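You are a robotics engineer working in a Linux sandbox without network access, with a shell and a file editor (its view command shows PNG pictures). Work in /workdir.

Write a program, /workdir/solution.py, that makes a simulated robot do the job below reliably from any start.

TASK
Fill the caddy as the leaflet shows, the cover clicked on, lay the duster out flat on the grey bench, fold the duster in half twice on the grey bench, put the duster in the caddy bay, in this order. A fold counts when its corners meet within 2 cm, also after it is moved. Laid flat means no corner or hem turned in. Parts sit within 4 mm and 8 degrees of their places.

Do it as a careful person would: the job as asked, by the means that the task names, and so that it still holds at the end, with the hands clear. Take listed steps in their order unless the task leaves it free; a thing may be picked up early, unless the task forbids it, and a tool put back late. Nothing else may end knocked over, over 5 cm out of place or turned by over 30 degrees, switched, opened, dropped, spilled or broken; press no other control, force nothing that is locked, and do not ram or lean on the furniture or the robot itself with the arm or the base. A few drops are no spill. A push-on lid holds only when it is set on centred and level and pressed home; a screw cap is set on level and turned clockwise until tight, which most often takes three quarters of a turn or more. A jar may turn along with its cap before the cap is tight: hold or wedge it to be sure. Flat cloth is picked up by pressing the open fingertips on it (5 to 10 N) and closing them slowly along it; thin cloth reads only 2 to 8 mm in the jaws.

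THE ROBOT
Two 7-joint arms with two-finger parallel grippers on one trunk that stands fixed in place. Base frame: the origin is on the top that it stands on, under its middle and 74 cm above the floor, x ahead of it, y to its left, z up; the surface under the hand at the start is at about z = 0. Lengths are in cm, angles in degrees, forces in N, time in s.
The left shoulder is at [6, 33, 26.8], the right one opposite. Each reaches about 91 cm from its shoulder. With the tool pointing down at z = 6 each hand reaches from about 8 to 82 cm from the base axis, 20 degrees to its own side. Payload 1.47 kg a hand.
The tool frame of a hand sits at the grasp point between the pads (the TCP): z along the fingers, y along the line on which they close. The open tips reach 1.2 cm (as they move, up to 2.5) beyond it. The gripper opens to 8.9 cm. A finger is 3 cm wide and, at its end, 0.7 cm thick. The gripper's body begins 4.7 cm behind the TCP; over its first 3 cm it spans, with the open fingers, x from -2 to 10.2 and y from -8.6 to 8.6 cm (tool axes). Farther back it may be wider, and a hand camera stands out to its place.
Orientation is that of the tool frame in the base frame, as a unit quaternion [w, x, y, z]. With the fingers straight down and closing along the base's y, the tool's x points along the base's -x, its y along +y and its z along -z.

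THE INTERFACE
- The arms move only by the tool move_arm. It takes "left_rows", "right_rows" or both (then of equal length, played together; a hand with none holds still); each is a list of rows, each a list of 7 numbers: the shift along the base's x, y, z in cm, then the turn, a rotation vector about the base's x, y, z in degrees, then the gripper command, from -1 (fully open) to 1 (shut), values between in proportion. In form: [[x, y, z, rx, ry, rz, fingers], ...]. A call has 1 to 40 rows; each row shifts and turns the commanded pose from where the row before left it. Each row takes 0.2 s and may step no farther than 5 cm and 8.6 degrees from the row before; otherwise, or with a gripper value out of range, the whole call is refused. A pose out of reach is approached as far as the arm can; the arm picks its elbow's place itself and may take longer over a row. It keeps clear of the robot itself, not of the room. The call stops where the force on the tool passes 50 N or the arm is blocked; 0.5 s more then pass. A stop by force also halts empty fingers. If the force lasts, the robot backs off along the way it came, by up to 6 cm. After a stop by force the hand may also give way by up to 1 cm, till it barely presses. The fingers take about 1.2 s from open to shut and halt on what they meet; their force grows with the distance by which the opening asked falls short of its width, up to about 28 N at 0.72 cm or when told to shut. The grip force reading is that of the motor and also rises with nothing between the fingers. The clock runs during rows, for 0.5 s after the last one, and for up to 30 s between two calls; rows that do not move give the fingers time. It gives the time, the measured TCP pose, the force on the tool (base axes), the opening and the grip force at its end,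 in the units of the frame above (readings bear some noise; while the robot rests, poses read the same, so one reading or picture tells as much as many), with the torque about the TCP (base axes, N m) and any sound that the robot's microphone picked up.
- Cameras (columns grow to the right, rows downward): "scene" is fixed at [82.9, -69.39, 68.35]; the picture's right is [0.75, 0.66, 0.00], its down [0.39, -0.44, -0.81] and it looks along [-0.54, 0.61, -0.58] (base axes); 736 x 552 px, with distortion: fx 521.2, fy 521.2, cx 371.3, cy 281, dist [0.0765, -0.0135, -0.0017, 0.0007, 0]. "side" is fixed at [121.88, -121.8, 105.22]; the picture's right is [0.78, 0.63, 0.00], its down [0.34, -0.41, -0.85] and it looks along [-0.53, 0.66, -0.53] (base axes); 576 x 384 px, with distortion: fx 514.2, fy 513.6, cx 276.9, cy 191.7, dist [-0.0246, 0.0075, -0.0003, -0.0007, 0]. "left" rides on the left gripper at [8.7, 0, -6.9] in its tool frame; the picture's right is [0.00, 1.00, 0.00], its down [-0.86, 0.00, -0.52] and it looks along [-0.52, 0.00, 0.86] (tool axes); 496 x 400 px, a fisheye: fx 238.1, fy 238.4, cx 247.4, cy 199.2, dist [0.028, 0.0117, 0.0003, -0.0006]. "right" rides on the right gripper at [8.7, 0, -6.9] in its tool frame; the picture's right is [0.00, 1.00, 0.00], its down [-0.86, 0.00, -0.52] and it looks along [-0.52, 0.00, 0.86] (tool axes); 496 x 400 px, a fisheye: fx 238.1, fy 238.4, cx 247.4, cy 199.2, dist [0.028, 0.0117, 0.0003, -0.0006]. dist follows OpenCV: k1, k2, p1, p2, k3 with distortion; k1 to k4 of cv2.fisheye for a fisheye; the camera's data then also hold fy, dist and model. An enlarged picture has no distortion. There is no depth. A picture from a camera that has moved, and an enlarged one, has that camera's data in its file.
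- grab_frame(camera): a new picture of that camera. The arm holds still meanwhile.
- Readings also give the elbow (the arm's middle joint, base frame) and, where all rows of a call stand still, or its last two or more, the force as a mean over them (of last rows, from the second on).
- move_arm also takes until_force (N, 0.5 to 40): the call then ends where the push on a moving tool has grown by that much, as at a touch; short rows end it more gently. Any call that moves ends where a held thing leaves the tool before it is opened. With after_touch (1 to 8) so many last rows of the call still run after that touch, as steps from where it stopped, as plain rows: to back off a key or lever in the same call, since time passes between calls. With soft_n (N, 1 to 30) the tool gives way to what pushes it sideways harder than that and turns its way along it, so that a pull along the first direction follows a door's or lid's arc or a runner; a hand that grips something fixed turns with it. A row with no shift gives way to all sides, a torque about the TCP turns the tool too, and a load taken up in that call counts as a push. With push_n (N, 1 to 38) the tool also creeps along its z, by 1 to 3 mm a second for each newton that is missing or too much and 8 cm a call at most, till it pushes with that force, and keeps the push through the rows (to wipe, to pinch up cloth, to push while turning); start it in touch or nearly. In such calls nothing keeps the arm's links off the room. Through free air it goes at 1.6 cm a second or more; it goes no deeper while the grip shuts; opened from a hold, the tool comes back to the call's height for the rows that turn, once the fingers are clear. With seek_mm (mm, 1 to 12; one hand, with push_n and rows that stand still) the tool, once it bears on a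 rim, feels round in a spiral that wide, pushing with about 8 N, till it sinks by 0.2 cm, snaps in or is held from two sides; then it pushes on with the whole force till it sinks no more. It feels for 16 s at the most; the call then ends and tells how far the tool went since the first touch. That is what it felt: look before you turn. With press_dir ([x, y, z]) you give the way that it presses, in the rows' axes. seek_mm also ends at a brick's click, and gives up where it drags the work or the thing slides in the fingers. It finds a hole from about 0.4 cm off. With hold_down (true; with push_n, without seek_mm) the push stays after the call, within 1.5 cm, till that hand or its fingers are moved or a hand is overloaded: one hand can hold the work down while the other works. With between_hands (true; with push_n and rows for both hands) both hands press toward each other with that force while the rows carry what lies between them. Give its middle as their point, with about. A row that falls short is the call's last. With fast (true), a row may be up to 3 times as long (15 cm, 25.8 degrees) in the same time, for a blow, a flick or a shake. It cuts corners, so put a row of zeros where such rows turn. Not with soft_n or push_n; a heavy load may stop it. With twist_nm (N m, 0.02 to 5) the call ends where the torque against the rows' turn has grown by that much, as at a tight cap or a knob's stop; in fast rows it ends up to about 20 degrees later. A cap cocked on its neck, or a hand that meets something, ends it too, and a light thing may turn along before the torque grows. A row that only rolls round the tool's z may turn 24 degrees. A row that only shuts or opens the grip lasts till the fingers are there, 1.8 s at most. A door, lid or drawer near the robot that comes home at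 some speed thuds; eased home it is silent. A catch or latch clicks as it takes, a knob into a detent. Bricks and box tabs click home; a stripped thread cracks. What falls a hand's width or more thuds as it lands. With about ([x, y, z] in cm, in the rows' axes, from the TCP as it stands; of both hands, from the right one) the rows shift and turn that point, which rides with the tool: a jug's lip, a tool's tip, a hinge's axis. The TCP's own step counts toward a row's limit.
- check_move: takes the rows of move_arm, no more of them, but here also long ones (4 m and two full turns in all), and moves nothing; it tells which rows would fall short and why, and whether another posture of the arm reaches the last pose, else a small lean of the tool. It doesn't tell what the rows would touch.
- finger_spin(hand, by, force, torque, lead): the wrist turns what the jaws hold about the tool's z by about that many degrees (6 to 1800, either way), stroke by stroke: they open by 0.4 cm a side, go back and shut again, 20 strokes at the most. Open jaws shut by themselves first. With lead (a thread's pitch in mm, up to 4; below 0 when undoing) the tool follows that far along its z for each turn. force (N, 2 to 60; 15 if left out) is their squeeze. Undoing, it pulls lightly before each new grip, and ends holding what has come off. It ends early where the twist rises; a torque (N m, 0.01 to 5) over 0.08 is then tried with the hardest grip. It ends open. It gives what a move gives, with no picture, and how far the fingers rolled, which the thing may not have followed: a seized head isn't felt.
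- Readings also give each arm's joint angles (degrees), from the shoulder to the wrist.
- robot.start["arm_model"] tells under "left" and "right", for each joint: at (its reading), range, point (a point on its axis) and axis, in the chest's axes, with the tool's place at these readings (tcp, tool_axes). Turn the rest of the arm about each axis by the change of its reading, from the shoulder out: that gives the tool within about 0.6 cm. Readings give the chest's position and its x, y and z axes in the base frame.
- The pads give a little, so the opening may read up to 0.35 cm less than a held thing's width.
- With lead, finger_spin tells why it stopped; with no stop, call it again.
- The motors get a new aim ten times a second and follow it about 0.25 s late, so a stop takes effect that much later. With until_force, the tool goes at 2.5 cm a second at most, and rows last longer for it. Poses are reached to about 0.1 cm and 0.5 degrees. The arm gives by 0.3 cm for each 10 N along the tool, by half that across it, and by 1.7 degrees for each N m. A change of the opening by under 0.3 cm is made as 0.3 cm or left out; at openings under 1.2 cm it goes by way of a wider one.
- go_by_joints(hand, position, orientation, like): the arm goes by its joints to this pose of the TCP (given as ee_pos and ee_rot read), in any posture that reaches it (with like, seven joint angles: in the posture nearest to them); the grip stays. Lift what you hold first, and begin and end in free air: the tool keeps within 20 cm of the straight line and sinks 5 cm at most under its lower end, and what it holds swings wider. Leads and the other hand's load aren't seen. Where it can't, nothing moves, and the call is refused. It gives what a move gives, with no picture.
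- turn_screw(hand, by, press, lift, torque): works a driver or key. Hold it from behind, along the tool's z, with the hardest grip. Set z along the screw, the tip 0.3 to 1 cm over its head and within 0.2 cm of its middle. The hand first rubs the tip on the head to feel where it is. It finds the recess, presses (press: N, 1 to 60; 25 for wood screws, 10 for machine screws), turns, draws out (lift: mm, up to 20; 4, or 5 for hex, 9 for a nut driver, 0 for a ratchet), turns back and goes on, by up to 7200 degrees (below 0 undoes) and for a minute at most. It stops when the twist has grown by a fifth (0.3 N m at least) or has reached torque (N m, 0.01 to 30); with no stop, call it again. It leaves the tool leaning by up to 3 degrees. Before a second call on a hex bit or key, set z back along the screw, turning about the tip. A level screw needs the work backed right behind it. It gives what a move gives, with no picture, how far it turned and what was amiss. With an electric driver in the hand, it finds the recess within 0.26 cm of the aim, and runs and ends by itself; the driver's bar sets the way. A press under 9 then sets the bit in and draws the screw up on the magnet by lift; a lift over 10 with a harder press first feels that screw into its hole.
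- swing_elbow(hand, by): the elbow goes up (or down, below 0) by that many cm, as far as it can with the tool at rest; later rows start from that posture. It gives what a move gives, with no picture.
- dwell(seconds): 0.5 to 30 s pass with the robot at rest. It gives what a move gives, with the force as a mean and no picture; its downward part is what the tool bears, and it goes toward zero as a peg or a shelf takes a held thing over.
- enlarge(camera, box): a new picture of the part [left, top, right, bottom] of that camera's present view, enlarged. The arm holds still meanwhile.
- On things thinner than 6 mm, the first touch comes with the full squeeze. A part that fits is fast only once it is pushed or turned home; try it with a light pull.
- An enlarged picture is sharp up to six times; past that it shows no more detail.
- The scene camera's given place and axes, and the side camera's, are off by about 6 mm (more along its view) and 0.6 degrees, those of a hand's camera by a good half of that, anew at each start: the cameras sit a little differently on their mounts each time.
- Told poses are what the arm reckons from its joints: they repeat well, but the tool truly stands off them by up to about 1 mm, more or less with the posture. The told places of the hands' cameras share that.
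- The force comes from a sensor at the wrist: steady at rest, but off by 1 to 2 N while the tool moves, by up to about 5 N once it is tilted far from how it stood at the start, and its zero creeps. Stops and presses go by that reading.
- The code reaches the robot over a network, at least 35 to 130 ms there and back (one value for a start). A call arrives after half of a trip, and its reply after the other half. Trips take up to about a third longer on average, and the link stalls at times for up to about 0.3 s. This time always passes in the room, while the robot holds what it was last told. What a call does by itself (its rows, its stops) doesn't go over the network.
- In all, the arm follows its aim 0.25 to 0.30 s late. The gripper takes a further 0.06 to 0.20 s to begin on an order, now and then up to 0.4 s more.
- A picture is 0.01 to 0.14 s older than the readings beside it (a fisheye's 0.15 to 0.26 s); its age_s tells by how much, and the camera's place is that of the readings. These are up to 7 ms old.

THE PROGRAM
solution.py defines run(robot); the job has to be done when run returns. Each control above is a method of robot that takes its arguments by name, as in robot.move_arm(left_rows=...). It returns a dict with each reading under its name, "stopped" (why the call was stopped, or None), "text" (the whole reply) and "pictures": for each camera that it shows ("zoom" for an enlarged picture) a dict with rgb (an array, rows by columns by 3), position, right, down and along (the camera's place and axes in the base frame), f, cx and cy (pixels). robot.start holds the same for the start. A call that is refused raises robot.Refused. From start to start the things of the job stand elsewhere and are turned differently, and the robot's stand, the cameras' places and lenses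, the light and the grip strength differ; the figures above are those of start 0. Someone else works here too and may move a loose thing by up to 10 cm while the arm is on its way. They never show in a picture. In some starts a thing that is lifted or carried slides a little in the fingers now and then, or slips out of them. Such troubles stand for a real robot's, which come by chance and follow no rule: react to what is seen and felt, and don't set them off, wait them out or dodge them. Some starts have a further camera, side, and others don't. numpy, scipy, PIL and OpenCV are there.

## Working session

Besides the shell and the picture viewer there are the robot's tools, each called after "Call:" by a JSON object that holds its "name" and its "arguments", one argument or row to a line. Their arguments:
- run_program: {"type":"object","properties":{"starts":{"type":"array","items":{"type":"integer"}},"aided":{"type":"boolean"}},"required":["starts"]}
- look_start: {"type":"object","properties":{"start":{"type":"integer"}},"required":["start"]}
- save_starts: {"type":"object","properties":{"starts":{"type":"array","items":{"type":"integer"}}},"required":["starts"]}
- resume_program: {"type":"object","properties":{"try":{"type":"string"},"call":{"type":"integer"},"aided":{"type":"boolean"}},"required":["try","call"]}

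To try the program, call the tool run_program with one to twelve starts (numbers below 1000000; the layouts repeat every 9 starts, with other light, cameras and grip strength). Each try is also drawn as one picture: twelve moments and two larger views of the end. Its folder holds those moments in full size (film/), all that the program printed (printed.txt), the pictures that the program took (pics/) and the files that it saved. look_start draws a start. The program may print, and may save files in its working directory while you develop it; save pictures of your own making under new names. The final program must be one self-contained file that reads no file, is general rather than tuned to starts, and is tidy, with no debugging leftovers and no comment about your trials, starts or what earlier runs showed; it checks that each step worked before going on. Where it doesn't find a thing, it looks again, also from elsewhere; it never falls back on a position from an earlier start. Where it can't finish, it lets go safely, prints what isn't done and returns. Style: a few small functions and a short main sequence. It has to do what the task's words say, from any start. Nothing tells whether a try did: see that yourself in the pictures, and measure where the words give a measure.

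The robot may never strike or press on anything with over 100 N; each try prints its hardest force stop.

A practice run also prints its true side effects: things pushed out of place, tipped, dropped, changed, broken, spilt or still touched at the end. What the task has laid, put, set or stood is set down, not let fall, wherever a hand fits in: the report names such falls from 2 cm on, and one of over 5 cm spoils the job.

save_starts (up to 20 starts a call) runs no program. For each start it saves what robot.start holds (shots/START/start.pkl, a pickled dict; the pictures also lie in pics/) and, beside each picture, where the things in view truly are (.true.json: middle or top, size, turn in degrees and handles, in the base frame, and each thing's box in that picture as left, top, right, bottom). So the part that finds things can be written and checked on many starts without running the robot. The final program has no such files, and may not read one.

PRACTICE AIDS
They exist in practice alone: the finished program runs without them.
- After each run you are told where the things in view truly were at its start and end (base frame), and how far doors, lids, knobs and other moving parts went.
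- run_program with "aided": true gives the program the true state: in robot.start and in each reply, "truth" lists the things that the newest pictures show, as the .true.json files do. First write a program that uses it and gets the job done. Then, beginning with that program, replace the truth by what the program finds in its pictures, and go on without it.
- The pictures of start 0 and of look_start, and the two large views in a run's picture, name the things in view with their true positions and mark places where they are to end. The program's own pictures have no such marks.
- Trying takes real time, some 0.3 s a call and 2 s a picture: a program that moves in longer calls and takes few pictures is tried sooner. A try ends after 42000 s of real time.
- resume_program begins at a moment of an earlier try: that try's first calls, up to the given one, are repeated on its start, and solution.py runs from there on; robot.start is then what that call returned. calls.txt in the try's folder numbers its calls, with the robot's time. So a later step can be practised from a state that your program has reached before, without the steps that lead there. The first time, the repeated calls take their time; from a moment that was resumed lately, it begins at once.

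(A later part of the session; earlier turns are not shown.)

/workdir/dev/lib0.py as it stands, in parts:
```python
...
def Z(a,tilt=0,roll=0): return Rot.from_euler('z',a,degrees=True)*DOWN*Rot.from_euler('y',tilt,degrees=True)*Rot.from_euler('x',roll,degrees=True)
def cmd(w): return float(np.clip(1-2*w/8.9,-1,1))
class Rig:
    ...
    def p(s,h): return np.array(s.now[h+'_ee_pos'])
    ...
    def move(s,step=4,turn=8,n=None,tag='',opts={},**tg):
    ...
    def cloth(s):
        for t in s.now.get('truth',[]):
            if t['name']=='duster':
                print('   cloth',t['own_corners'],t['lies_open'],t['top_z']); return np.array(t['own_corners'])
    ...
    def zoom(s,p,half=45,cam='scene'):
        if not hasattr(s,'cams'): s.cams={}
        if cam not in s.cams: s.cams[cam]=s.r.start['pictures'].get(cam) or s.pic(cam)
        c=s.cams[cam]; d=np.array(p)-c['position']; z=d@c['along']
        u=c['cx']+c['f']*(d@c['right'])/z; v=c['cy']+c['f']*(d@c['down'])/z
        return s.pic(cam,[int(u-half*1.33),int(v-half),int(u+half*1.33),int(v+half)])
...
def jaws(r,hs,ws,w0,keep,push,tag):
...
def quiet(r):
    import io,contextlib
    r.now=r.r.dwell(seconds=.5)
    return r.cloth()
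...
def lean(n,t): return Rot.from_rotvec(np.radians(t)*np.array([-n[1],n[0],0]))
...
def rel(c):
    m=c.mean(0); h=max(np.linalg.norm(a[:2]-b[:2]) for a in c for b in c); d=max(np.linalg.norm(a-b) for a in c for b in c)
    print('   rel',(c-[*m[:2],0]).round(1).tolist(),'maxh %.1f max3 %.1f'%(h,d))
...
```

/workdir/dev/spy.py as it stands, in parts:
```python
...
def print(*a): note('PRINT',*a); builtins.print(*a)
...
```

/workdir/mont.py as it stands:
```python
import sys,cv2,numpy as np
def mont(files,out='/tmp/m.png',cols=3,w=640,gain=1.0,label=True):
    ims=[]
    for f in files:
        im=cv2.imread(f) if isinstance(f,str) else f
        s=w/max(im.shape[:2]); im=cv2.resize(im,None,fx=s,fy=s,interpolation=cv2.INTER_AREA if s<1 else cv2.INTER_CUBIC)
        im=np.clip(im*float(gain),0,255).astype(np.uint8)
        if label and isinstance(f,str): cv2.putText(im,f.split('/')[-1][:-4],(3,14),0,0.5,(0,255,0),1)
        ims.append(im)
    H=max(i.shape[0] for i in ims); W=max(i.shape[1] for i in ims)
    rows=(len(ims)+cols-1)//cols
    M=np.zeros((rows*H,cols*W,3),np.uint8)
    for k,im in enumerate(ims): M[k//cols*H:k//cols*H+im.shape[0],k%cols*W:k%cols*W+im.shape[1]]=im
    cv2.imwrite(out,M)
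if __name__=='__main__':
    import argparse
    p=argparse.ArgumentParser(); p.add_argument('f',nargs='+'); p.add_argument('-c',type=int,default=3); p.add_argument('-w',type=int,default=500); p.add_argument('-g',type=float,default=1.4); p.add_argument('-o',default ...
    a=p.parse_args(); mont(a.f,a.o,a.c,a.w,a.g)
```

```bash
cd /workdir && cat dev/lib0.py; echo ------; cat dev/e17.py; echo -----; cat dev/e16.py; echo ----; cat dev/e19.py; cat dev/vload.py; cat last.sh z.sh
```

```text
import numpy as np, time, cv2
from scipy.spatial.transform import Rotation as Rot
np.set_printoptions(precision=2,suppress=True)
def rot(q): return Rot.from_quat([q[1],q[2],q[3],q[0]])
DOWN=rot([0,0,1,0])
def Z(a,tilt=0,roll=0): return Rot.from_euler('z',a,degrees=True)*DOWN*Rot.from_euler('y',tilt,degrees=True)*Rot.from_euler('x',roll,degrees=True)
def cmd(w): return float(np.clip(1-2*w/8.9,-1,1))
class Rig:
    def __init__(s,robot):
        s.r=robot; s.now=robot.start; s.t0=time.time()
        s.g={h:(1.0 if s.now[h+'_grip_width']<1.2 else cmd(s.now[h+'_grip_width'])) for h in('left','right')}
    def p(s,h): return np.array(s.now[h+'_ee_pos'])
    def R(s,h): return rot(s.now[h+'_ee_rot'])
    def log(s,hs,tag=''):
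        n=s.now
        print(f"[{tag} t={n['t']:.0f} real={time.time()-s.t0:.0f}]",*[f"{h[0]} {s.p(h)} F{n[h+'_force']} w{n[h+'_grip_width']} g{n[h+'_gripper_force']}" for h in hs],(n['stopped'] or '')[:70],*[l[:200] for l in n['text'].split('\n') if not l.startswith(('t:','left_','right_','chest','hardest','stops so','stopped','left joints','right joints'))])
    def move(s,step=4,turn=8,n=None,tag='',opts={},**tg):
        # tg: hand=[(p,R,g),...] or (p,R,g)
        tg={h:(v if isinstance(v,list) else [v]) for h,v in tg.items()}
        cur={h:(s.p(h),s.R(h),s.g[h]) for h in tg}; rows={h:[] for h in tg}
        for k in range(max(len(v) for v in tg.values())):
            seg={}
            for h,v in tg.items():
                w=tuple(v[min(k,len(v)-1)])+(None,None); p0,R0,g0=cur[h]
                p=p0 if w[0] is None else np.array(w[0],float); R=R0 if w[1] is None else w[1]; g=g0 if w[2] is None else w[2]
                seg[h]=(p-p0,(R*R0.inv()).as_rotvec(degrees=True),g0,g); cur[h]=(p,R,g)
            m=n or int(max([1]+[max(np.ceil(np.linalg.norm(d)/step),np.ceil(np.linalg.norm(r)/turn)) for d,r,_,_ in seg.values()]))
            for h,(d,r,g0,g) in seg.items():
                rows[h]+=[[*map(float,d/m),*map(float,r/m),float(g0+(g-g0)*(i+1)/m)] for i in range(m)]
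        N=len(next(iter(rows.values())))
        for i in range(0,N,40):
            s.now=s.r.move_arm(**{h+'_rows':v[i:i+40] for h,v in rows.items()},**opts)
            if s.now['stopped']: break
        for h in tg: s.g[h]=cur[h][2]
        s.log(tg,tag)
    def cloth(s):
        for t in s.now.get('truth',[]):
            if t['name']=='duster':
                print('   cloth',t['own_corners'],t['lies_open'],t['top_z']); return np.array(t['own_corners'])
    def pic(s,cam,box=None):
        z=s.r.enlarge(camera=cam,box=box) if box else s.r.grab_frame(camera=cam)
        if 'truth' in z: s.now['truth']=z['truth']
        return list(z['pictures'].values())[0]
    def pinch(s,h,xy,R,w=3,z0=5,push=6):
        s.move(**{h:[((*xy,max(z0,s.p(h)[2])),R,cmd(w)),((*xy,z0),)]},tag='above')
        s.move(**{h:((*xy,1.5),)},step=.4,opts=dict(until_force=4),tag='touch')
        s.move(**{h:(None,None,1.0)},n=10,opts=dict(push_n=push),tag='close')
    def zoom(s,p,half=45,cam='scene'):
        if not hasattr(s,'cams'): s.cams={}
        if cam not in s.cams: s.cams[cam]=s.r.start['pictures'].get(cam) or s.pic(cam)
        c=s.cams[cam]; d=np.array(p)-c['position']; z=d@c['along']
        u=c['cx']+c['f']*(d@c['right'])/z; v=c['cy']+c['f']*(d@c['down'])/z
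        return s.pic(cam,[int(u-half*1.33),int(v-half),int(u+half*1.33),int(v+half)])
def unit(v): v=np.array(v,float); return v/np.linalg.norm(v)
def ang(v): return float(np.degrees(np.arctan2(v[1],v[0])))
def tipz(w,tilt=0):
    e=1.2+np.sqrt(5.5**2-(w/2-.9)**2)-4.2
    t=np.radians(abs(tilt)); return e*np.cos(t)+1.5*np.sin(t)
def pinch2(r,tg,w=4.5,push=7,h0=1.0,hi=10):
    # tg: hand -> (tcp xy,R,tilt)
    r.move(**{h:[((*r.p(h)[:2],max(hi,r.p(h)[2])),),((*v[0],hi),v[1],cmd(w)),((*v[0],tipz(w,v[2])+h0),)] for h,v in tg.items()},tag='above')
    ws=[w]*5+list(np.arange(w-1,1.3,-1))+[0,0,0]
    r.now=r.r.move_arm(**{h+'_rows':[[0,0,0,0,0,0,cmd(x)] for x in ws] for h in tg},push_n=push)
    for h in tg: r.g[h]=1.0
    r.log(tg,'pinch')
def letgo(r,hs,w=4.5,up=8):
    r.move(**{h:(None,None,cmd(w)) for h in hs},n=2,tag='open')
    r.move(**{h:(r.p(h)+[0,0,up],) for h in hs},step=2,tag='up')
def lay(r,yc,x0,x1,Rl,Rr,z=34):
    d=12
    r.move(left=[(r.p('left')+[0,0,10],),((x0,yc+d-1,z),Rl)],right=[(r.p('right')+[0,0,10],),((x0,yc-d+1,z),Rr)],step=2.5,tag='lift')
    r.move(left=((x0,yc+17,z),),right=((x0,yc-17,z),),step=.5,opts=dict(until_force=2),tag='stretch')
    r.pic('scene',[200,50,560,330]);r.cloth()
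    d=(r.p('left')[1]-r.p('right')[1])/2-.3
    s=np.sign(x1-x0)
    path=[(x0+s*1,30),(x0+s*5,26),(x1-s*3,5.5),(x1,3.4)]
    r.move(left=[((x,yc+d,z),) for x,z in path],right=[((x,yc-d,z),) for x,z in path],step=2,tag='lay')
    r.cloth()
    letgo(r,('left','right'))
    r.pic('scene',[250,150,560,400]);return r.cloth()
def jaws(r,hs,ws,w0,keep,push,tag):
    # run openings ws; keep: hand -> unit vector toward the finger that stays put
    rows={}
    for h in hs:
        k=np.array(keep[h],float); last=w0; rows[h]=[]
        for x in ws:
            d=k*(last-x)/2; rows[h].append([float(d[0]),float(d[1]),0,0,0,0,cmd(x)]); last=x
        r.g[h]=cmd(ws[-1])
    r.now=r.r.move_arm(**{h+'_rows':v for h,v in rows.items()},**({'push_n':push} if push else {}))
    r.log(hs,tag)
def pinch3(r,tg,keep,w=3.3,push=7,h0=.8,hi=10):
    r.move(**{h:[((*r.p(h)[:2],max(hi,r.p(h)[2])),),((*v[0],hi),v[1],cmd(w)),((*v[0],tipz(w,v[2])+h0),)] for h,v in tg.items()},tag='above')
    jaws(r,tg,[w]*5+list(np.linspace(w,1.3,int(np.ceil((w-1.3)/.5))+1)[1:])+[0,0,0,0],w,keep,push,'pinch')
def rep(c):
    print('   d',[round(float(np.linalg.norm(c[i]-c[j])),1) for i,j in ((0,1),(1,2),(2,3),(3,0),(0,2),(1,3))])
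def quiet(r):
    import io,contextlib
    r.now=r.r.dwell(seconds=.5)
    return r.cloth()
def fold1(r,c,zrel=4.3,w=4.5,a=.5,over=0):
    e=unit(c[3,:2]-c[2,:2]); n=np.array([-e[1],e[0]])
    R=Z(ang(-n)); keep={'left':-e,'right':e}; side=a+w/2
    pinch3(r,{'left':(c[3,:2]-side*e,R,0),'right':(c[2,:2]+side*e,R,0)},keep,w=w,push=9)
    A={h:r.p(h)[:2] for h in keep}
    m=(c[0,:2]+c[1,:2])/2+n*over; e2=unit(c[0,:2]-c[1,:2])
    B={'left':m+e2*12.0,'right':m-e2*12.0}
    S={'left':c[3,:2]-2.9*e,'right':c[2,:2]+2.9*e}
    P=lambda h,f,z:((*(S[h]+(B[h]-S[h])*f),z),)
    r.move(**{h:[P(h,.03,6),P(h,.2,10),P(h,.5,13),P(h,.8,10),P(h,.97,6),P(h,1,zrel)] for h in A},step=1.5)
    r.zoom((12,-5,3),50);r.cloth()
    r.move(**{h:(None,None,cmd(3)) for h in A},n=1)
    r.move(**{h:(r.p(h)+[0,0,10],) for h in A},step=2)
    r.zoom((14,0,3),70);c=r.cloth();rep(c); return c

def fold(r,c,i,j,k,l,t0=0,t1=50,short=3,zrel=4.5,w=4.5,a=.5,ins=0,half=10.7):
    # carries corners i (left hand), j (right hand) onto k, l ; camera trails
    e=unit(c[i,:2]-c[j,:2]); n=np.array([-e[1],e[0]])
    if n@(c[k,:2]-c[i,:2])<0: n=-n
    yaw=ang(n); keep={'left':-e,'right':e}; side=a+w/2
    def pose(tip,z,t):
        R=Z(yaw,t); return (np.r_[tip,z]-R.apply([0,0,2.45]),R)
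    tg={}
    for h,q in (('left',c[i,:2]-side*e),('right',c[j,:2]+side*e)):
        p,R=pose(q+ins*n,0,t0); tg[h]=(p[:2],R,t0)
    pinch3(r,tg,keep,w=w,push=9)
    S={h:(r.p(h)+r.R(h).apply([0,0,2.45]))[:2] for h in keep}
    m=(c[k,:2]+c[l,:2])/2-n*short; e2=unit(c[k,:2]-c[l,:2])
    B={'left':m+e2*half,'right':m-e2*half}
    P=lambda h,f,z,u:pose(S[h]+(B[h]-S[h])*f,z,t0+(t1-t0)*u)
    r.move(**{h:[P(h,.03,3.5,.1),P(h,.2,8,.4),P(h,.5,11,.8),P(h,.8,8,1),P(h,1,zrel,1)] for h in S},step=1.5)
    r.zoom((*B['right'],3),50);r.cloth()
    r.move(**{h:(None,None,cmd(3)) for h in S},n=1)
    r.move(**{h:(r.p(h)+[*(n*4),8],) for h in S},step=2)
    r.move(**{h:(r.p(h)+[0,0,5],Z(yaw)) for h in S})
    r.zoom((*m,1),70);c=r.cloth();print('  err',c[i]-c[k],c[j]-c[l]); return c
def wipe(r,tg,push=3,hi=8,z=3.9):
    # tg: hand -> (xy0, xy1, R)
    r.move(**{h:[((*r.p(h)[:2],max(hi,r.p(h)[2])),),((*v[0],hi),v[2],1.0),((*v[0],z),)] for h,v in tg.items()},tag='above')
    n=12
    r.now=r.r.move_arm(**{h+'_rows':[[0,0,0,0,0,0,1]]*5+[[*map(float,(v[1]-v[0])/n),0,0,0,0,1]]*n for h,v in tg.items()},push_n=push)
    r.log(tg,'wipe')
    r.move(**{h:(r.p(h)+[0,0,6],) for h in tg},step=2)
def fold2(r,h,p,q,t0=-15,t1=50,short=4.3,zrel=3.5,w=5,push=10):
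    n=unit(q-p); yaw=ang(n); q=q-n*short
    def pose(tip,z,t):
        R=Z(yaw,t); return (np.r_[tip,z]-R.apply([0,0,2.45]),R)
    pp,R=pose(p,0,t0)
    pinch3(r,{h:(pp[:2],R,t0)},{h:(0,0)},w=w,push=push,h0=1.3)
    P=lambda f,z,u:pose(p+(q-p)*f,z,t0+(t1-t0)*u)
    r.move(**{h:[P(.03,3.5,.1),P(.2,8,.4),P(.5,11,.8),P(.8,8,1),P(1,zrel,1)]},step=1.5)
    r.zoom((*q,3),50);r.cloth()
    r.move(**{h:(None,None,cmd(3))},n=1)
    r.move(**{h:[(r.p(h)+[*(n*4),8],),(r.p(h)+[*(n*4),13],Z(yaw))]},step=2)
    r.zoom((*q,1),50);c=r.cloth();rep(c); return c
def lean(n,t): return Rot.from_rotvec(np.radians(t)*np.array([-n[1],n[0],0]))
def hanglay(r,hs,end,n,roll=30,top=19,run=20,zend=1.0,wopen=3):
    # end: hand -> tip xy at the end; n: direction of travel
    R0={h:r.R(h) for h in hs}
    def pose(h,back,z,u):
        R=lean(n,roll*u)*R0[h]; return (np.r_[end[h]-n*back,z]-R.apply([0,0,2.45]),R)
    mid=np.mean([r.p(h) for h in hs],0); em=np.mean([end[h] for h in hs],0)
    r.move(**{h:[(r.p(h)+[0,0,4],),pose(h,run,top-2.5,0)] for h in hs},step=2,tag='hang')
    r.zoom((*(em-n*run),9),70);r.cloth()
    r.move(**{h:[pose(h,run-2,11.5,0),pose(h,3,zend+2,1),pose(h,0,zend,1)] for h in hs},step=1.5,tag='lay')
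    r.zoom((*(em-n*7),2),70);r.cloth()
    r.move(**{h:(None,None,cmd(wopen)) for h in hs},n=1)
    r.move(**{h:[(r.p(h)+[*(n*3),6],),(r.p(h)+[*(n*3),15],R0[h])] for h in hs},step=2)
    r.zoom((*(em-n*7),1),70);c=r.cloth();rep(c); return c
def gojoint(r,h,p,R):
    a=Arm(r.r.start['arm_model'][h],np.array([0,0,26.8]))
    q,m=a.upright(np.array([p],float),R.as_matrix()[None])
    r.now=r.r.go_by_joints(hand=h,position=[float(x) for x in p],orientation=[float(x) for x in np.roll(R.as_quat(),1)],like=[float(x) for x in q[0]])
    print('  gj',h,q[0].round(),m.round(2),r.now[h+'_joint angles'],round(r.now['t']))
def hanglay(r,hs,end,n,roll=30,path=((24,15.5),(12,11.5),(3,3.5),(0,1)),wopen=3,cam='scene'):
    # end: hand -> tip xy at the end; n: direction of travel
    R0={h:r.R(h) for h in hs}
    def pose(h,back,z):
        R=lean(n,roll*np.clip(1-back/path[0][0],0,1))*R0[h]; return (np.r_[end[h]-n*back,z]-R.apply([0,0,2.45]),R)
    em=np.mean([end[h] for h in hs],0)
    r.move(**{h:[(r.p(h)+[0,0,4],),pose(h,path[0][0],path[0][1]+1)] for h in hs},step=2,tag='hang')
    r.zoom((*(em-n*path[0][0]),9),70,cam);r.cloth()
    r.move(**{h:[pose(h,*w) for w in path] for h in hs},step=1.5,tag='lay')
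    r.zoom((*(em-n*7),2),70,cam);r.cloth()
    r.move(**{h:(None,None,cmd(wopen)) for h in hs},n=1)
    r.move(**{h:[(r.p(h)+[*(n*3),6],),(r.p(h)+[*(n*3),15],R0[h])] for h in hs},step=2)
    r.zoom((*(em-n*7),1),70,cam);c=r.cloth();rep(c); return c
def tipx(w): return 1.2+np.sqrt(5.5**2-(w/2-.9)**2)-4.2
def lowpose(xy,z,R,w):
    # pose with the lower fingertip's outer corner at xy,z
    s=-np.sign(R.as_matrix()[2,1]); return (np.r_[xy,z]-R.apply([0,s*(w/2+.7),tipx(w)]),R,cmd(w))
def hanglay(r,hs,end,n,roll=50,path=((22,15.5,.3),(11,11.5,1),(3,3.8,1),(0,1.3,1)),wopen=2.6,cam='scene',R0=None,lift=4):
    R0=R0 or {h:r.R(h) for h in hs}
    def pose(h,back,z,u):
        R=lean(n,roll*u)*R0[h]; return (np.r_[end[h]-n*back,z]-R.apply([0,0,2.45]),R)
    em=np.mean([end[h] for h in hs],0)
    r.move(**{h:[(r.p(h)+[0,0,lift],),pose(h,path[0][0],path[0][1]+1,path[0][2])] for h in hs},step=2,turn=5,tag='hang')
    r.zoom((*(em-n*path[0][0]),9),60,cam);r.cloth()
    r.move(**{h:[pose(h,*w) for w in path] for h in hs},step=1.5,turn=5,tag='lay')
    r.zoom((*(em-n*7),2),50,cam);r.cloth()
    up=np.r_[-n*np.cos(np.radians(roll)),np.sin(np.radians(roll))]
    r.move(**{h:(r.p(h)+up*(wopen-.6)/2,None,cmd(wopen)) for h in hs},n=3)
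    r.move(**{h:[(r.p(h)+[*(n*3.5),.5],),(r.p(h)+[*(n*5),8],)] for h in hs},step=1.5)
    r.zoom((*(em-n*7),1),50,cam);c=r.cloth();rep(c); return c
def rel(c):
    m=c.mean(0); h=max(np.linalg.norm(a[:2]-b[:2]) for a in c for b in c); d=max(np.linalg.norm(a-b) for a in c for b in c)
    print('   rel',(c-[*m[:2],0]).round(1).tolist(),'maxh %.1f max3 %.1f'%(h,d))
def widepinch(r,h,m,R,w=8.8,push=10,h0=2):
    r.move(**{h:[((*m,12),R,cmd(w)),((*m,tipx(w)+h0),)]})
    jaws(r,[h],[w]*6+list(np.linspace(w,1.5,15)[1:])+[0,0,0],w,{h:(0,0)},push,'pinch')
------
def run(robot):
    r=Rig(robot)
    c=quiet(r); n=np.array([1.,0]); w=4.5; T=-15
    R0={'left':Z(-90,T),'right':Z(90,T)}; Y={'left':9.0,'right':-.2}; x0=18.4+.5+w/2
    def pose(h,x,z,roll):
        R=lean(n,roll)*R0[h]; return (np.r_[x,Y[h],z]-R.apply([0,0,2.45]),R)
    r.move(**{h:[(*pose(h,x0,10,0),cmd(w)),pose(h,x0,2.2,0)] for h in Y},tag='above')
    jaws(r,Y,[w]*7+list(np.linspace(w,1.3,8)[1:])+[0,0,0,0],w,{h:n for h in Y},10,'pinch')
    r.zoom((24,4,2),50);r.cloth()
    r.move(**{h:[pose(h,24,3.5,3),pose(h,27,7,15),pose(h,34,9.5,35)] for h in Y},step=1.5,turn=5)
    r.zoom((32,4,4),55);r.cloth()
    r.move(**{h:[pose(h,41,7,45),pose(h,44.3,3,45)] for h in Y},step=1.5,turn=5)
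    r.zoom((40,4,2),50);r.cloth()
    r.move(**{h:(r.p(h)+[-.8,0,.8],None,cmd(3.2)) for h in Y},n=3)
    r.move(**{h:[(r.p(h)+[4,0,3],),pose(h,50,14,20)] for h in Y},step=1.5)
    r.zoom((41,4,2),45);rel(r.cloth())
-----
def run(robot):
    r=Rig(robot)
    c=quiet(r); n=np.array([0,1.])
    def both(cx,cy,a,z):
        e=14.15*np.array([np.cos(np.radians(a)),np.sin(np.radians(a))])
        return ((*(np.array([cx,cy])+e),z),Z(a)),((*(np.array([cx,cy])-e),z),Z(a-180))
    W=[both(30,3,90,19.5)]+[both(33,3-9*f,90-90*f,19.5) for f in np.linspace(1/6,1,6)]
    r.move(left=[w[0] for w in W],right=[w[1] for w in W],step=2.5,turn=5)
    print(r.now['left_joint angles'],r.now['right_joint angles'])
    c=hanglay(r,('left','right'),{'left':np.array([47.15,11]),'right':np.array([18.85,11.])},n,roll=20,lift=0,path=((20,15.5,0),(10,11.5,.5),(3,3.8,1),(0,1.2,1)))
    print(r.now['left_joint angles'],r.now['right_joint angles'])
    r.move(left=(r.p('left')+[0,5,12],Z(0)),right=(r.p('right')+[0,-8,12],Z(-180)))
    gojoint(r,'right',(27,-16,22),Z(-90));gojoint(r,'right',(27,-16,22),Z(90)); gojoint(r,'left',(27,18,22),Z(-90))
    r.zoom((33,4,1),60);r.cloth()
----
import io,contextlib
def run(robot):
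    r=Rig(robot); r.log=lambda *a,**k:None
    def st(tag):
        r.now=robot.dwell(seconds=.5)
        with contextlib.redirect_stdout(io.StringIO()): c=r.cloth()
        print(tag,r.now['left_grip_width'],r.now['right_grip_width'],'left',(c[0]-c[3]).round(1),'right',(c[1]-c[2]).round(1),c[:,0],c[:,2]);return c
    r.pic('scene',[330,220,500,340]); st('start')
    pinch3(r,{'left':((23.2+DL,17.7),Z(90),0),'right':((23.2+DR,-11.4),Z(-90),0)},{'left':(0,0),'right':(0,0)},w=W,push=9); st('pinch')
    n=np.array([1.,0]); Y={'left':17.2,'right':-11.0}; R0={'left':Z(90),'right':Z(-90)}
    def pose(h,back,z,roll):
        R=lean(n,roll)*R0[h]; return (np.r_[45-back,Y[h],z]-R.apply([0,0,2.45]),R)
    r.move(**{h:pose(h,22,16.5,0) for h in Y},step=2); st('hang')
    r.move(**{h:[pose(h,*w) for w in ((21,15.5,0),(12,11.5,10),(4,3.5,25),(2,1.2,25))] for h in Y},step=1.5); st('laid')
    r.move(**{h:pose(h,-1,1.0,25) for h in Y},step=1); st('dragged')
    r.zoom((44,-11,1),16); r.zoom((37,-11,1),35)
    r.move(**{h:(None,None,cmd(2.6)) for h in Y},n=2)
    r.move(**{h:pose(h,-4,8,25) for h in Y},step=1.5); st('free')
    r.zoom((44,-11,1),16)
import pickle,glob,sys,time
sys.path.insert(0,'/workdir')
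from mont import mont
for f in sorted(glob.glob('/workdir/src/*.py')): exec(open(f).read())
np.set_printoptions(precision=2,suppress=True,linewidth=200)
def data():
    for f in sorted(glob.glob('/workdir/runs/036*/views.pkl')): yield f.split('/')[-2][-2:],pickle.load(open(f,'rb'))
#!/bin/bash
# montage of the last run's pictures
d=$(ls -d runs/* | tail -1); echo $d
python3 mont.py $(ls $d/pics/*.png | grep -v /000_) -w ${1:-450} -c ${2:-3}
#!/bin/bash
d=$(ls -d runs/* | tail -1); echo $d; tail -1 $d/calls.txt
python3 mont.py $(ls $d/pics/*zoom.png) -w ${1:-400} -c ${2:-4}
```

```bash
cd /workdir && ls runs | tr '\n' ' '; echo; ls runs/027_start0; cat runs/027_start0/printed.txt | head -60; python3 - <<'E'
import json,glob
for f in glob.glob('/workdir/shots/0/pics/*scene.true.json'):
    j=json.load(open(f)); j=j if isinstance(j,list) else j.get('things',j)
    for x in j:
        if 'dust' in x['name'] or 'bench' in x['name'] or 'caddy' in x['name']: print(x)
E
```

```text
002_start11 003_start0 003_start14 004_start0 005_start0 006_start0 007_start0 008_start0 009_start0 010_start0 011_start0 012_start0 013_start0 014_start0 015_start0 016_start0 017_start0 018_start0 019_start0 020_start0 021_start0 022_start0 023_start0 024_start0 025_start0 026_start0 027_start0 028_start0 029_start0 030_start0 031_start0 032_start0 033_start1 033_start2 033_start3 033_start4 033_start5 033_start8 034_start10 034_start11 034_start12 034_start13 034_start14 034_start15 034_start16 034_start17 034_start3 034_start6 034_start7 034_start9 035_start0 036_start18 036_start19 036_start20 036_start21 036_start22 036_start23 036_start24 036_start25 036_start26 037_start27 037_start29 037_start30 038_start2 039_start28 039_start31 039_start32 039_start35 039_start38 039_start39 040_start32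 040_start44 040_start47 
calls.txt
film
film.png
pics
printed.txt
solution.py
   cloth [[48.0, -1.8, 0.3], [18.3, -1.8, 0.3], [18.5, -2.7, 0.7], [48.2, -2.4, 1.1]] 0.52 2.6
[above t=113 real=2] l [21.17  9.56  4.61] F[0.2, -0.2, 0.3] w4.52 g0.0 r [21.03 -0.85  4.6 ] F[0.0, -0.3, 0.0] w4.45 g0.2 
[pinch t=117 real=24] l [23.48  9.09  3.3 ] F[-1.8, -0.9, 9.1] w0.88 g28.0 r [23.37 -0.24  3.37] F[-2.6, -1.0, 11.0] w0.92 g27.6 
   cloth [[47.8, -2.0, 0.3], [22.2, -1.1, 0.1], [22.9, -2.0, 0.5], [48.0, -2.6, 1.1]] 0.44 2.9
[ t=120 real=48] l [35.22  9.48 11.22] F[-0.4, -5.3, -0.2] w0.72 g23.1 r [35.27 -0.69 11.19] F[0.5, 5.2, -0.1] w0.81 g24.7 
   cloth [[47.8, -2.0, 0.3], [32.2, -1.7, 7.6], [33.3, -2.3, 9.0], [48.0, -2.6, 1.2]] 0.3 10.4
[ t=123 real=64] l [45.88  9.5   4.77] F[-0.4, -5.9, 0.2] w0.68 g23.6 r [45.89 -0.7   4.69] F[-0.2, 5.7, 0.1] w0.75 g24.2 
   cloth [[47.8, -1.7, 0.3], [41.9, -1.7, 2.4], [43.6, -2.3, 2.9], [48.0, -2.9, 1.1]] 0.25 4.0
[ t=125 real=70] l [45.14  9.98  5.54] F[0.1, -0.2, -0.1] w3.24 g0.0 r [45.23 -1.15  5.43] F[0.0, 0.2, 0.1] w3.16 g0.1 
[ t=127 real=76] l [50.87  9.6  16.24] F[0.2, -0.3, 0.2] w3.24 g0.1 r [50.71 -0.83 16.22] F[-0.1, 0.1, 0.0] w3.16 g0.1 
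   cloth [[47.7, -1.9, 0.3], [47.6, -2.3, 2.2], [48.9, -3.2, 1.6], [47.9, -3.1, 0.9]] 0.27 3.7
   rel [[-0.3, 0.7, 0.3], [-0.4, 0.3, 2.2], [0.9, -0.6, 1.6], [-0.1, -0.5, 0.9]] maxh 1.8 max3 2.2
{'name': 'duster', 'centre': [27.4, 2.8, 2.0], 'corners': [[37.2, 7.1, 1.2], [26.1, 14.9, 0.6], [16.4, 1.2, 0.3], [23.9, -6.8, 0.7]], 'top_z': 6.4, 'own_corners': [[36.1, 7.5, 0.3], [35.7, -2.5, 0.4], [17.6, -3.1, 0.3], [26.1, 14.9, 0.6]], 'lies_open': 0.29, 'box': [350, 256, 452, 318]}
{'name': 'grey bench', 'top': [12.6, -2.0, 0.0], 'size': [138.0, 80.0], 'yaw': -90.0}
{'name': 'caddy bay', 'top': [37.6, 39.0, 0.6], 'size': [18.8, 18.8], 'yaw': 90.0}
{'name': 'cleaning caddy', 'centre': [37.6, 35.0, 2.0], 'size': [28.0, 20.0, 4.0], 'yaw': 90.0, 'tilt': 0, 'foot_top_z': [0.0, 4.0], 'box': [451, 205, 586, 290]}
```

View /workdir/start0/pics/000_scene.png

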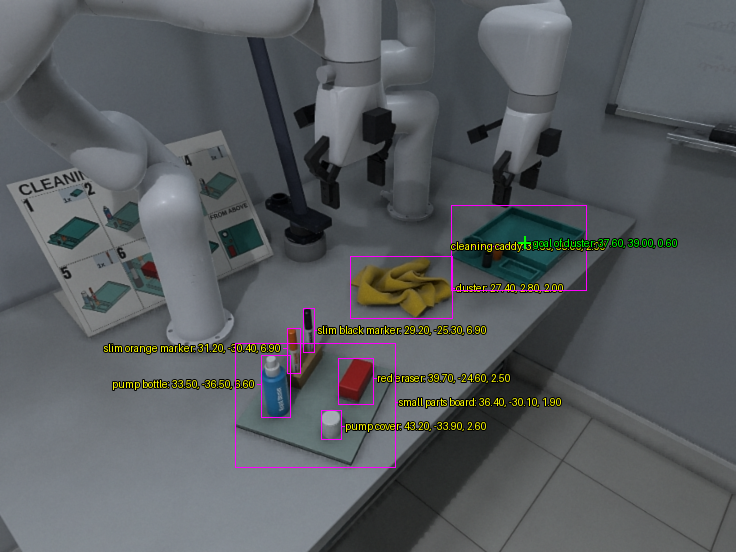

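View /workdir/runs/027_start0/film.png

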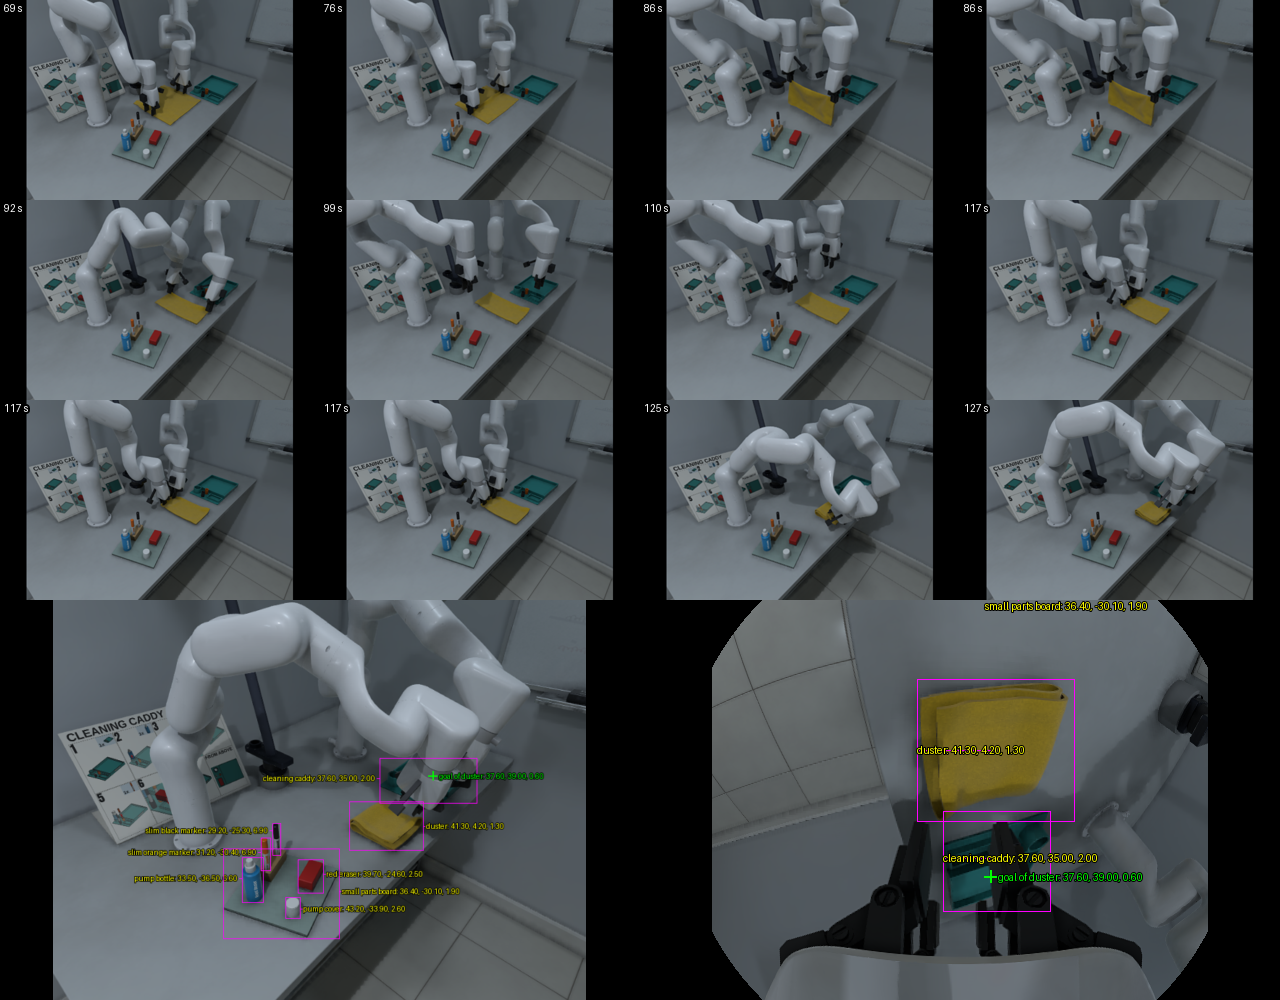

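```bash
cd /workdir && for r in 015 018 022 030; do echo == $r; awk '/^def run/,0' runs/${r}_start0/solution.py | head -30; cut -c1-170 runs/${r}_start0/printed.txt | grep -v '^\[' | head -20; done
```

```text
== 015
def run(robot):
    r=Rig(robot)
    c=quiet(r)
    e=unit(c[3,:2]-c[2,:2]); n=np.array([e[1],-e[0]]); R=Z(ang(n))
    p=(c[1,:2]+c[2,:2])/2-n*7.2; q=(c[0,:2]+c[3,:2])/2-n*7.2
    r.move(right=[((38,-12,25),),((38,-50,28),Z(-60))],left=((33,17,18),Z(0)))
    r.r.go_by_joints(hand='left',position=[32,17,18],orientation=[float(x) for x in np.roll(Z(-90).as_quat(),1)],like=[40,-10,-10,125,0,60,110])
    r.now=robot.dwell(seconds=.5)
    c=fold2(r,'left',q,p,t0=0,t1=35,short=5,zrel=4)
   cloth [[39.4, 18.3, 1.0], [40.0, -11.3, 1.2], [38.9, -11.6, 0.3], [38.2, 18.2, 0.5]] 0.51 1.8
   cloth [[36.6, -3.5, 4.0], [40.2, -12.7, 1.2], [39.1, -13.0, 0.3], [35.3, -2.9, 3.1]] 0.24 4.7
   cloth [[40.1, -13.7, 1.4], [40.2, -12.7, 0.9], [39.1, -13.0, 0.3], [36.4, -2.8, 3.3]] 0.25 5.2
   d [1.1, 1.3, 11.0, 11.7, 1.6, 10.9]
== 018
def run(robot):
    r=Rig(robot)
    c=quiet(r)
    gojoint(r,'right',(30,-42,30),Z(-30)); gojoint(r,'left',(38.6,3.3,15),Z(0))
    pinch3(r,{'left':(np.array([38.5,3.3]),Z(0),0)},{'left':(0,0)},w=5,push=10,h0=1.3)
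    r.move(left=((38.5,3.3,18),),step=2);r.zoom((38.5,3.3,9),70)
    r.move(left=((34,3.3,19),Z(90)),step=2,turn=5)
    c=hanglay(r,('left',),{'left':np.array([45,3.3])},np.array([1.,0]),roll=30)
   cloth [[31.6, 18.0, 1.1], [31.4, -11.5, 0.8], [32.1, -11.5, 0.3], [32.5, 18.3, 0.3]] 0.51 3.1
  gj right [ -21.  -45.    0.  142.    0.   83. -171.] [0.] [-17.1, -44.7, -2.3, 141.9, -1.7, 82.9, -168.4] 94
  gj left [  42.    0.    0.  130.   -0.   49. -138.] [0.] [43.4, 0.6, -1.0, 129.9, -0.1, 49.7, -137.5] 96
   cloth [[18.5, -4.5, 4.2], [23.0, -2.9, 2.7], [21.8, -2.7, 2.3], [20.1, -3.0, 2.2]] 0.09 18.1
   cloth [[32.2, -4.6, 2.0], [32.7, -3.3, 0.3], [31.3, -2.8, 0.5], [30.8, -3.0, 1.0]] 0.28 3.4
   cloth [[32.3, -4.7, 2.0], [32.9, -3.3, 0.3], [31.5, -2.8, 0.5], [31.0, -3.0, 0.9]] 0.28 3.4
   d [2.3, 1.5, 0.7, 2.4, 2.5, 2.0]
== 022
def run(robot):
    r=Rig(robot)
    c=quiet(r);rel(c)
    m=np.array([38.2,3.2]); w=8.0
    r.move(left=[((*m,14),Z(0),cmd(w)),((*m,5.2),)])
    jaws(r,['left'],[w]*6+list(np.linspace(w,1.5,14)[1:])+[0,0,0],w,{'left':(0,0)},10,'pinch')
    r.zoom((*m,2),45);rel(r.cloth())
    r.move(left=((*m,16),),step=1.5); r.zoom((*m,9),45);rel(r.cloth())
    r.move(left=((*m,4.5),),step=1.5)
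    jaws(r,['left'],[0]*4+list(np.linspace(2.5,w,10)),0,{'left':(0,0)},5,'open')
    r.move(left=((*m,16),),step=1.5); r.zoom((*m,2),45);rel(r.cloth())
   cloth [[32.3, -4.7, 2.0], [32.9, -3.3, 0.3], [31.5, -2.8, 0.5], [31.0, -3.0, 0.9]] 0.28 3.4
   rel [[0.4, -1.2, 2.0], [1.0, 0.2, 0.3], [-0.4, 0.7, 0.5], [-0.9, 0.5, 0.9]] maxh 2.1 max3 2.5
   cloth [[33.3, -2.5, 1.9], [33.5, -1.1, 0.3], [31.9, -0.7, 0.7], [31.5, -0.9, 1.1]] 0.18 5.2
   rel [[0.8, -1.2, 1.9], [1.0, 0.2, 0.3], [-0.6, 0.6, 0.7], [-1.0, 0.4, 1.1]] maxh 2.4 max3 2.6
   cloth [[31.9, -0.8, 10.7], [32.7, 2.0, 8.1], [31.2, 2.0, 10.0], [30.9, 0.2, 11.1]] 0.15 16.6
   rel [[0.2, -1.6, 10.7], [1.0, 1.2, 8.1], [-0.5, 1.2, 10.0], [-0.8, -0.7, 11.1]] maxh 2.9 max3 3.9
   cloth [[31.9, -4.5, 2.1], [32.8, -3.9, 0.3], [31.5, -2.9, 0.5], [31.0, -3.3, 0.9]] 0.25 4.6
   rel [[0.1, -0.8, 2.1], [1.0, -0.2, 0.3], [-0.3, 0.8, 0.5], [-0.8, 0.4, 0.9]] maxh 1.9 max3 2.3
== 030
def run(robot):
    rig=Rig(robot); rng=np.random.default_rng(1)
    for name in PARTS:
        try: stow(rig,name,ERR*heading(rng.uniform(0,360)))
        except (Setback,robot.Refused) as e: print('FAIL',name,e); rig.rise()
ERR=0.
FAIL bottle no safe way for the arms
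FAIL cover no safe way for the arms
FAIL black no safe way for the arms
FAIL orange no safe way for the arms
FAIL eraser no safe way for the arms
```

```bash
cd /workdir && cat > dev/e20.py <<'E'
def run(robot):
    r=Rig(robot); r.log=lambda *a,**k:None
    c=quiet(r); n=np.array([1.,0]); w=4.5; T=0
    r.move(right=((30,-35,25),))
    R0={'left':Z(-90,T)}; Y={'left':3.5}; x0=18.4+.5+w/2
    def pose(h,x,z,roll):
        R=lean(n,roll)*R0[h]; return (np.r_[x,Y[h],z]-R.apply([0,0,2.45]),R)
    r.move(**{h:[(*pose(h,x0,10,0),cmd(w)),pose(h,x0,2.2,0)] for h in Y},tag='above')
    jaws(r,Y,[w]*7+list(np.linspace(w,1.3,8)[1:])+[0,0,0,0],w,{h:n for h in Y},10,'pinch')
    r.zoom((24,4,2),40);r.cloth();print(r.now['left_grip_width'])
    r.move(**{h:[pose(h,24,3.5,3),pose(h,27,7,15),pose(h,34,9.5,35)] for h in Y},step=1.5,turn=5)
    r.zoom((32,4,4),45);r.cloth()
    r.move(**{h:[pose(h,41,7,45),pose(h,44.3,3,45)] for h in Y},step=1.5,turn=5)
    r.zoom((40,4,2),40);r.cloth()
    r.move(**{h:(r.p(h)+[-.8,0,.8],None,cmd(3.2)) for h in Y},n=3)
    r.move(**{h:[(r.p(h)+[4,0,3],),pose(h,50,14,20)] for h in Y},step=1.5)
    r.zoom((41,4,2),40);rel(r.cloth())
E
cp solution.py /tmp/solution_parts.py; cat dev/lib0.py dev/e20.py > solution.py; tail -2 runs/026_start0/calls.txt
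```

```text
48 109.9 s go_by_joints
49 109.9 s enlarge
```

Call:
{"name": "resume_program", "arguments": {
  "try": "026_start0",
  "call": 49,
  "aided": true
}}

```text
start 0: the program ran to its end; ended at 129 s after 13 calls; force stops 0; side effects: none; picture: runs/041_start0/film.png
truly, at the start (base frame, cm): pump bottle middle [33.5, -36.5, 6.6], turned 111.0 degrees; slim black marker middle [29.2, -25.3, 6.9], turned 111.0 degrees; slim orange marker middle [31.2, -30.4, 6.9], turned 111.0 degrees; red eraser middle [39.7, -24.6, 2.5], turned 111.0 degrees; pump cover middle [43.2, -33.9, 2.6], turned 111.0 degrees; duster middle [27.4, 2.8, 2.0], its own corners [[36.1, 7.5, 0.3], [35.7, -2.5, 0.4], [17.6, -3.1, 0.3], [26.1, 14.9, 0.6]], 29% lying open; grey bench top [12.6, -2.0, 0.0], turned -90.0 degrees; caddy bay top [37.6, 39.0, 0.6], turned 90.0 degrees; cleaning caddy middle [37.6, 35.0, 2.0], turned 90.0 degrees; small parts board middle [36.4, -30.1, 1.9], turned 111.0 degrees
truly, at the end (base frame, cm): pump bottle middle [33.5, -36.5, 6.6], turned 111.0 degrees; slim black marker middle [29.2, -25.3, 6.9], turned 111.0 degrees; slim orange marker middle [31.2, -30.4, 6.9], turned 111.0 degrees; red eraser middle [39.7, -24.6, 2.5], turned 111.0 degrees; pump cover middle [43.2, -33.9, 2.6], turned 111.0 degrees; duster middle [41.6, 4.4, 1.3], its own corners [[48.1, -1.9, 0.3], [48.4, -2.0, 2.1], [49.7, -2.7, 1.6], [48.3, -2.5, 0.9]], 28% lying open; grey bench top [12.6, -2.0, 0.0], turned -90.0 degrees; caddy bay top [37.6, 39.0, 0.6], turned 90.0 degrees; small parts board middle [36.4, -30.1, 1.9], turned 111.0 degrees; cleaning caddy middle [37.6, 35.0, 2.0], turned 90.0 degrees
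   cloth [[48.0, -1.8, 0.3], [18.3, -1.8, 0.3], [18.5, -2.7, 0.7], [48.2, -2.4, 1.1]] 0.52 2.6
   cloth [[47.9, -1.8, 0.3], [20.5, -0.8, 0.9], [20.3, -1.7, 2.0], [48.1, -2.4, 1.1]] 0.46 3.0
0.88
   cloth [[47.9, -1.8, 0.3], [31.2, -0.7, 9.5], [31.8, -1.7, 10.9], [48.1, -2.4, 1.1]] 0.3 11.1
   cloth [[48.1, -1.9, 0.3], [41.9, -1.0, 4.5], [42.8, -2.0, 5.4], [48.3, -2.5, 1.2]] 0.25 6.0
   cloth [[48.1, -1.9, 0.3], [48.4, -2.0, 2.1], [49.7, -2.7, 1.6], [48.3, -2.5, 0.9]] 0.28 3.3
   rel [[-0.5, 0.4, 0.3], [-0.2, 0.3, 2.1], [1.1, -0.4, 1.6], [-0.3, -0.2, 0.9]] maxh 1.8 max3 2.2
```

```bash
cd /workdir && ./z.sh 400 4
```

```text
runs/041_start0
62 128.9 s enlarge
```

View /tmp/m.png

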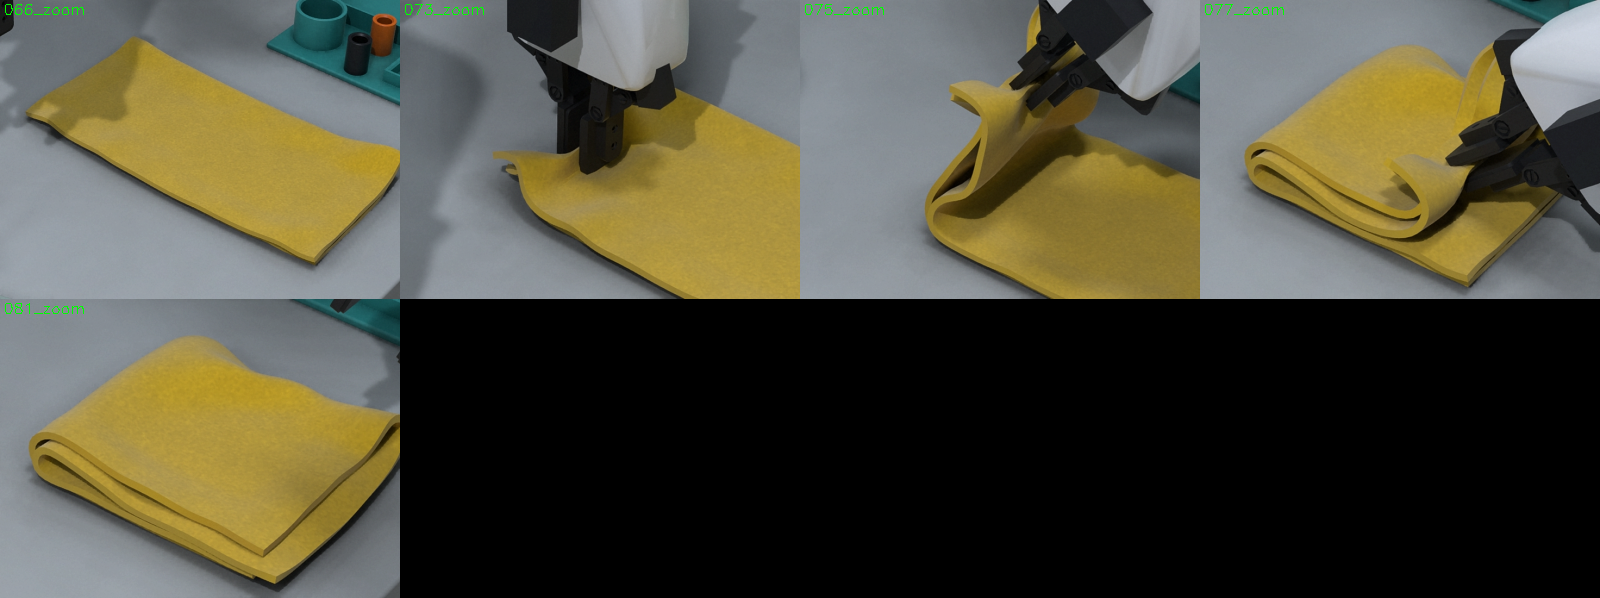

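```bash
cd /workdir && cat > dev/e21.py <<'E'
def run(robot):
    r=Rig(robot); r.log=lambda *a,**k:None
    import io,contextlib
    def st(tag):
        with contextlib.redirect_stdout(io.StringIO()): c=r.cloth()
        print(tag,r.now['left_grip_width'],r.now['left_ee_pos'][2],end=''); rel(c)
    h='left'; ctr=np.array([41.2,4.7]); m=np.array(M,float); w=W
    R0=Z(-90) if M[0] else Z(0)
    def pose(xy,z,roll=0):
        R=lean(m,roll)*R0; return (np.r_[xy,z]-R.apply([0,0,2.45]),R)
    p=ctr+m*(7.3-A-w/2)
    r.move(left=[(*pose(p,12),cmd(w)),pose(p,3.2)])
    jaws(r,[h],[w]*7+list(np.linspace(w,1.5,12)[1:])+[0,0,0],w,{h:m*KEEP},10,'pinch')
    r.zoom((*ctr,2),36); st('pinch')
    q=p-m*BACK
    r.move(left=[pose(r.p(h)[:2],5),pose(q-m*11,16)],step=1.5); r.zoom((*(q-m*11),9),40); st('hang')
    r.move(left=[pose(q-m*10,11.5,0),pose(q-m*7,8.5,ROLL*.5),pose(q-m*3,4.5,ROLL),pose(q,ZREL,ROLL)],step=1.2,turn=4); r.zoom((*(q-m*4),2),36); st('laid')
    r.move(left=(None,None,cmd(5.5)),n=5)
    r.move(left=(r.p(h)+[*(m*ROLL/8),10],),step=1.5); r.zoom((*(q-m*4),2),36); st('free')
E
(cat dev/lib0.py dev/e21.py; echo "M=(0,1);W=6.5;A=1.3;KEEP=0;BACK=0;ROLL=0;ZREL=1.8") > solution.py
```

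```text
(no output)
```

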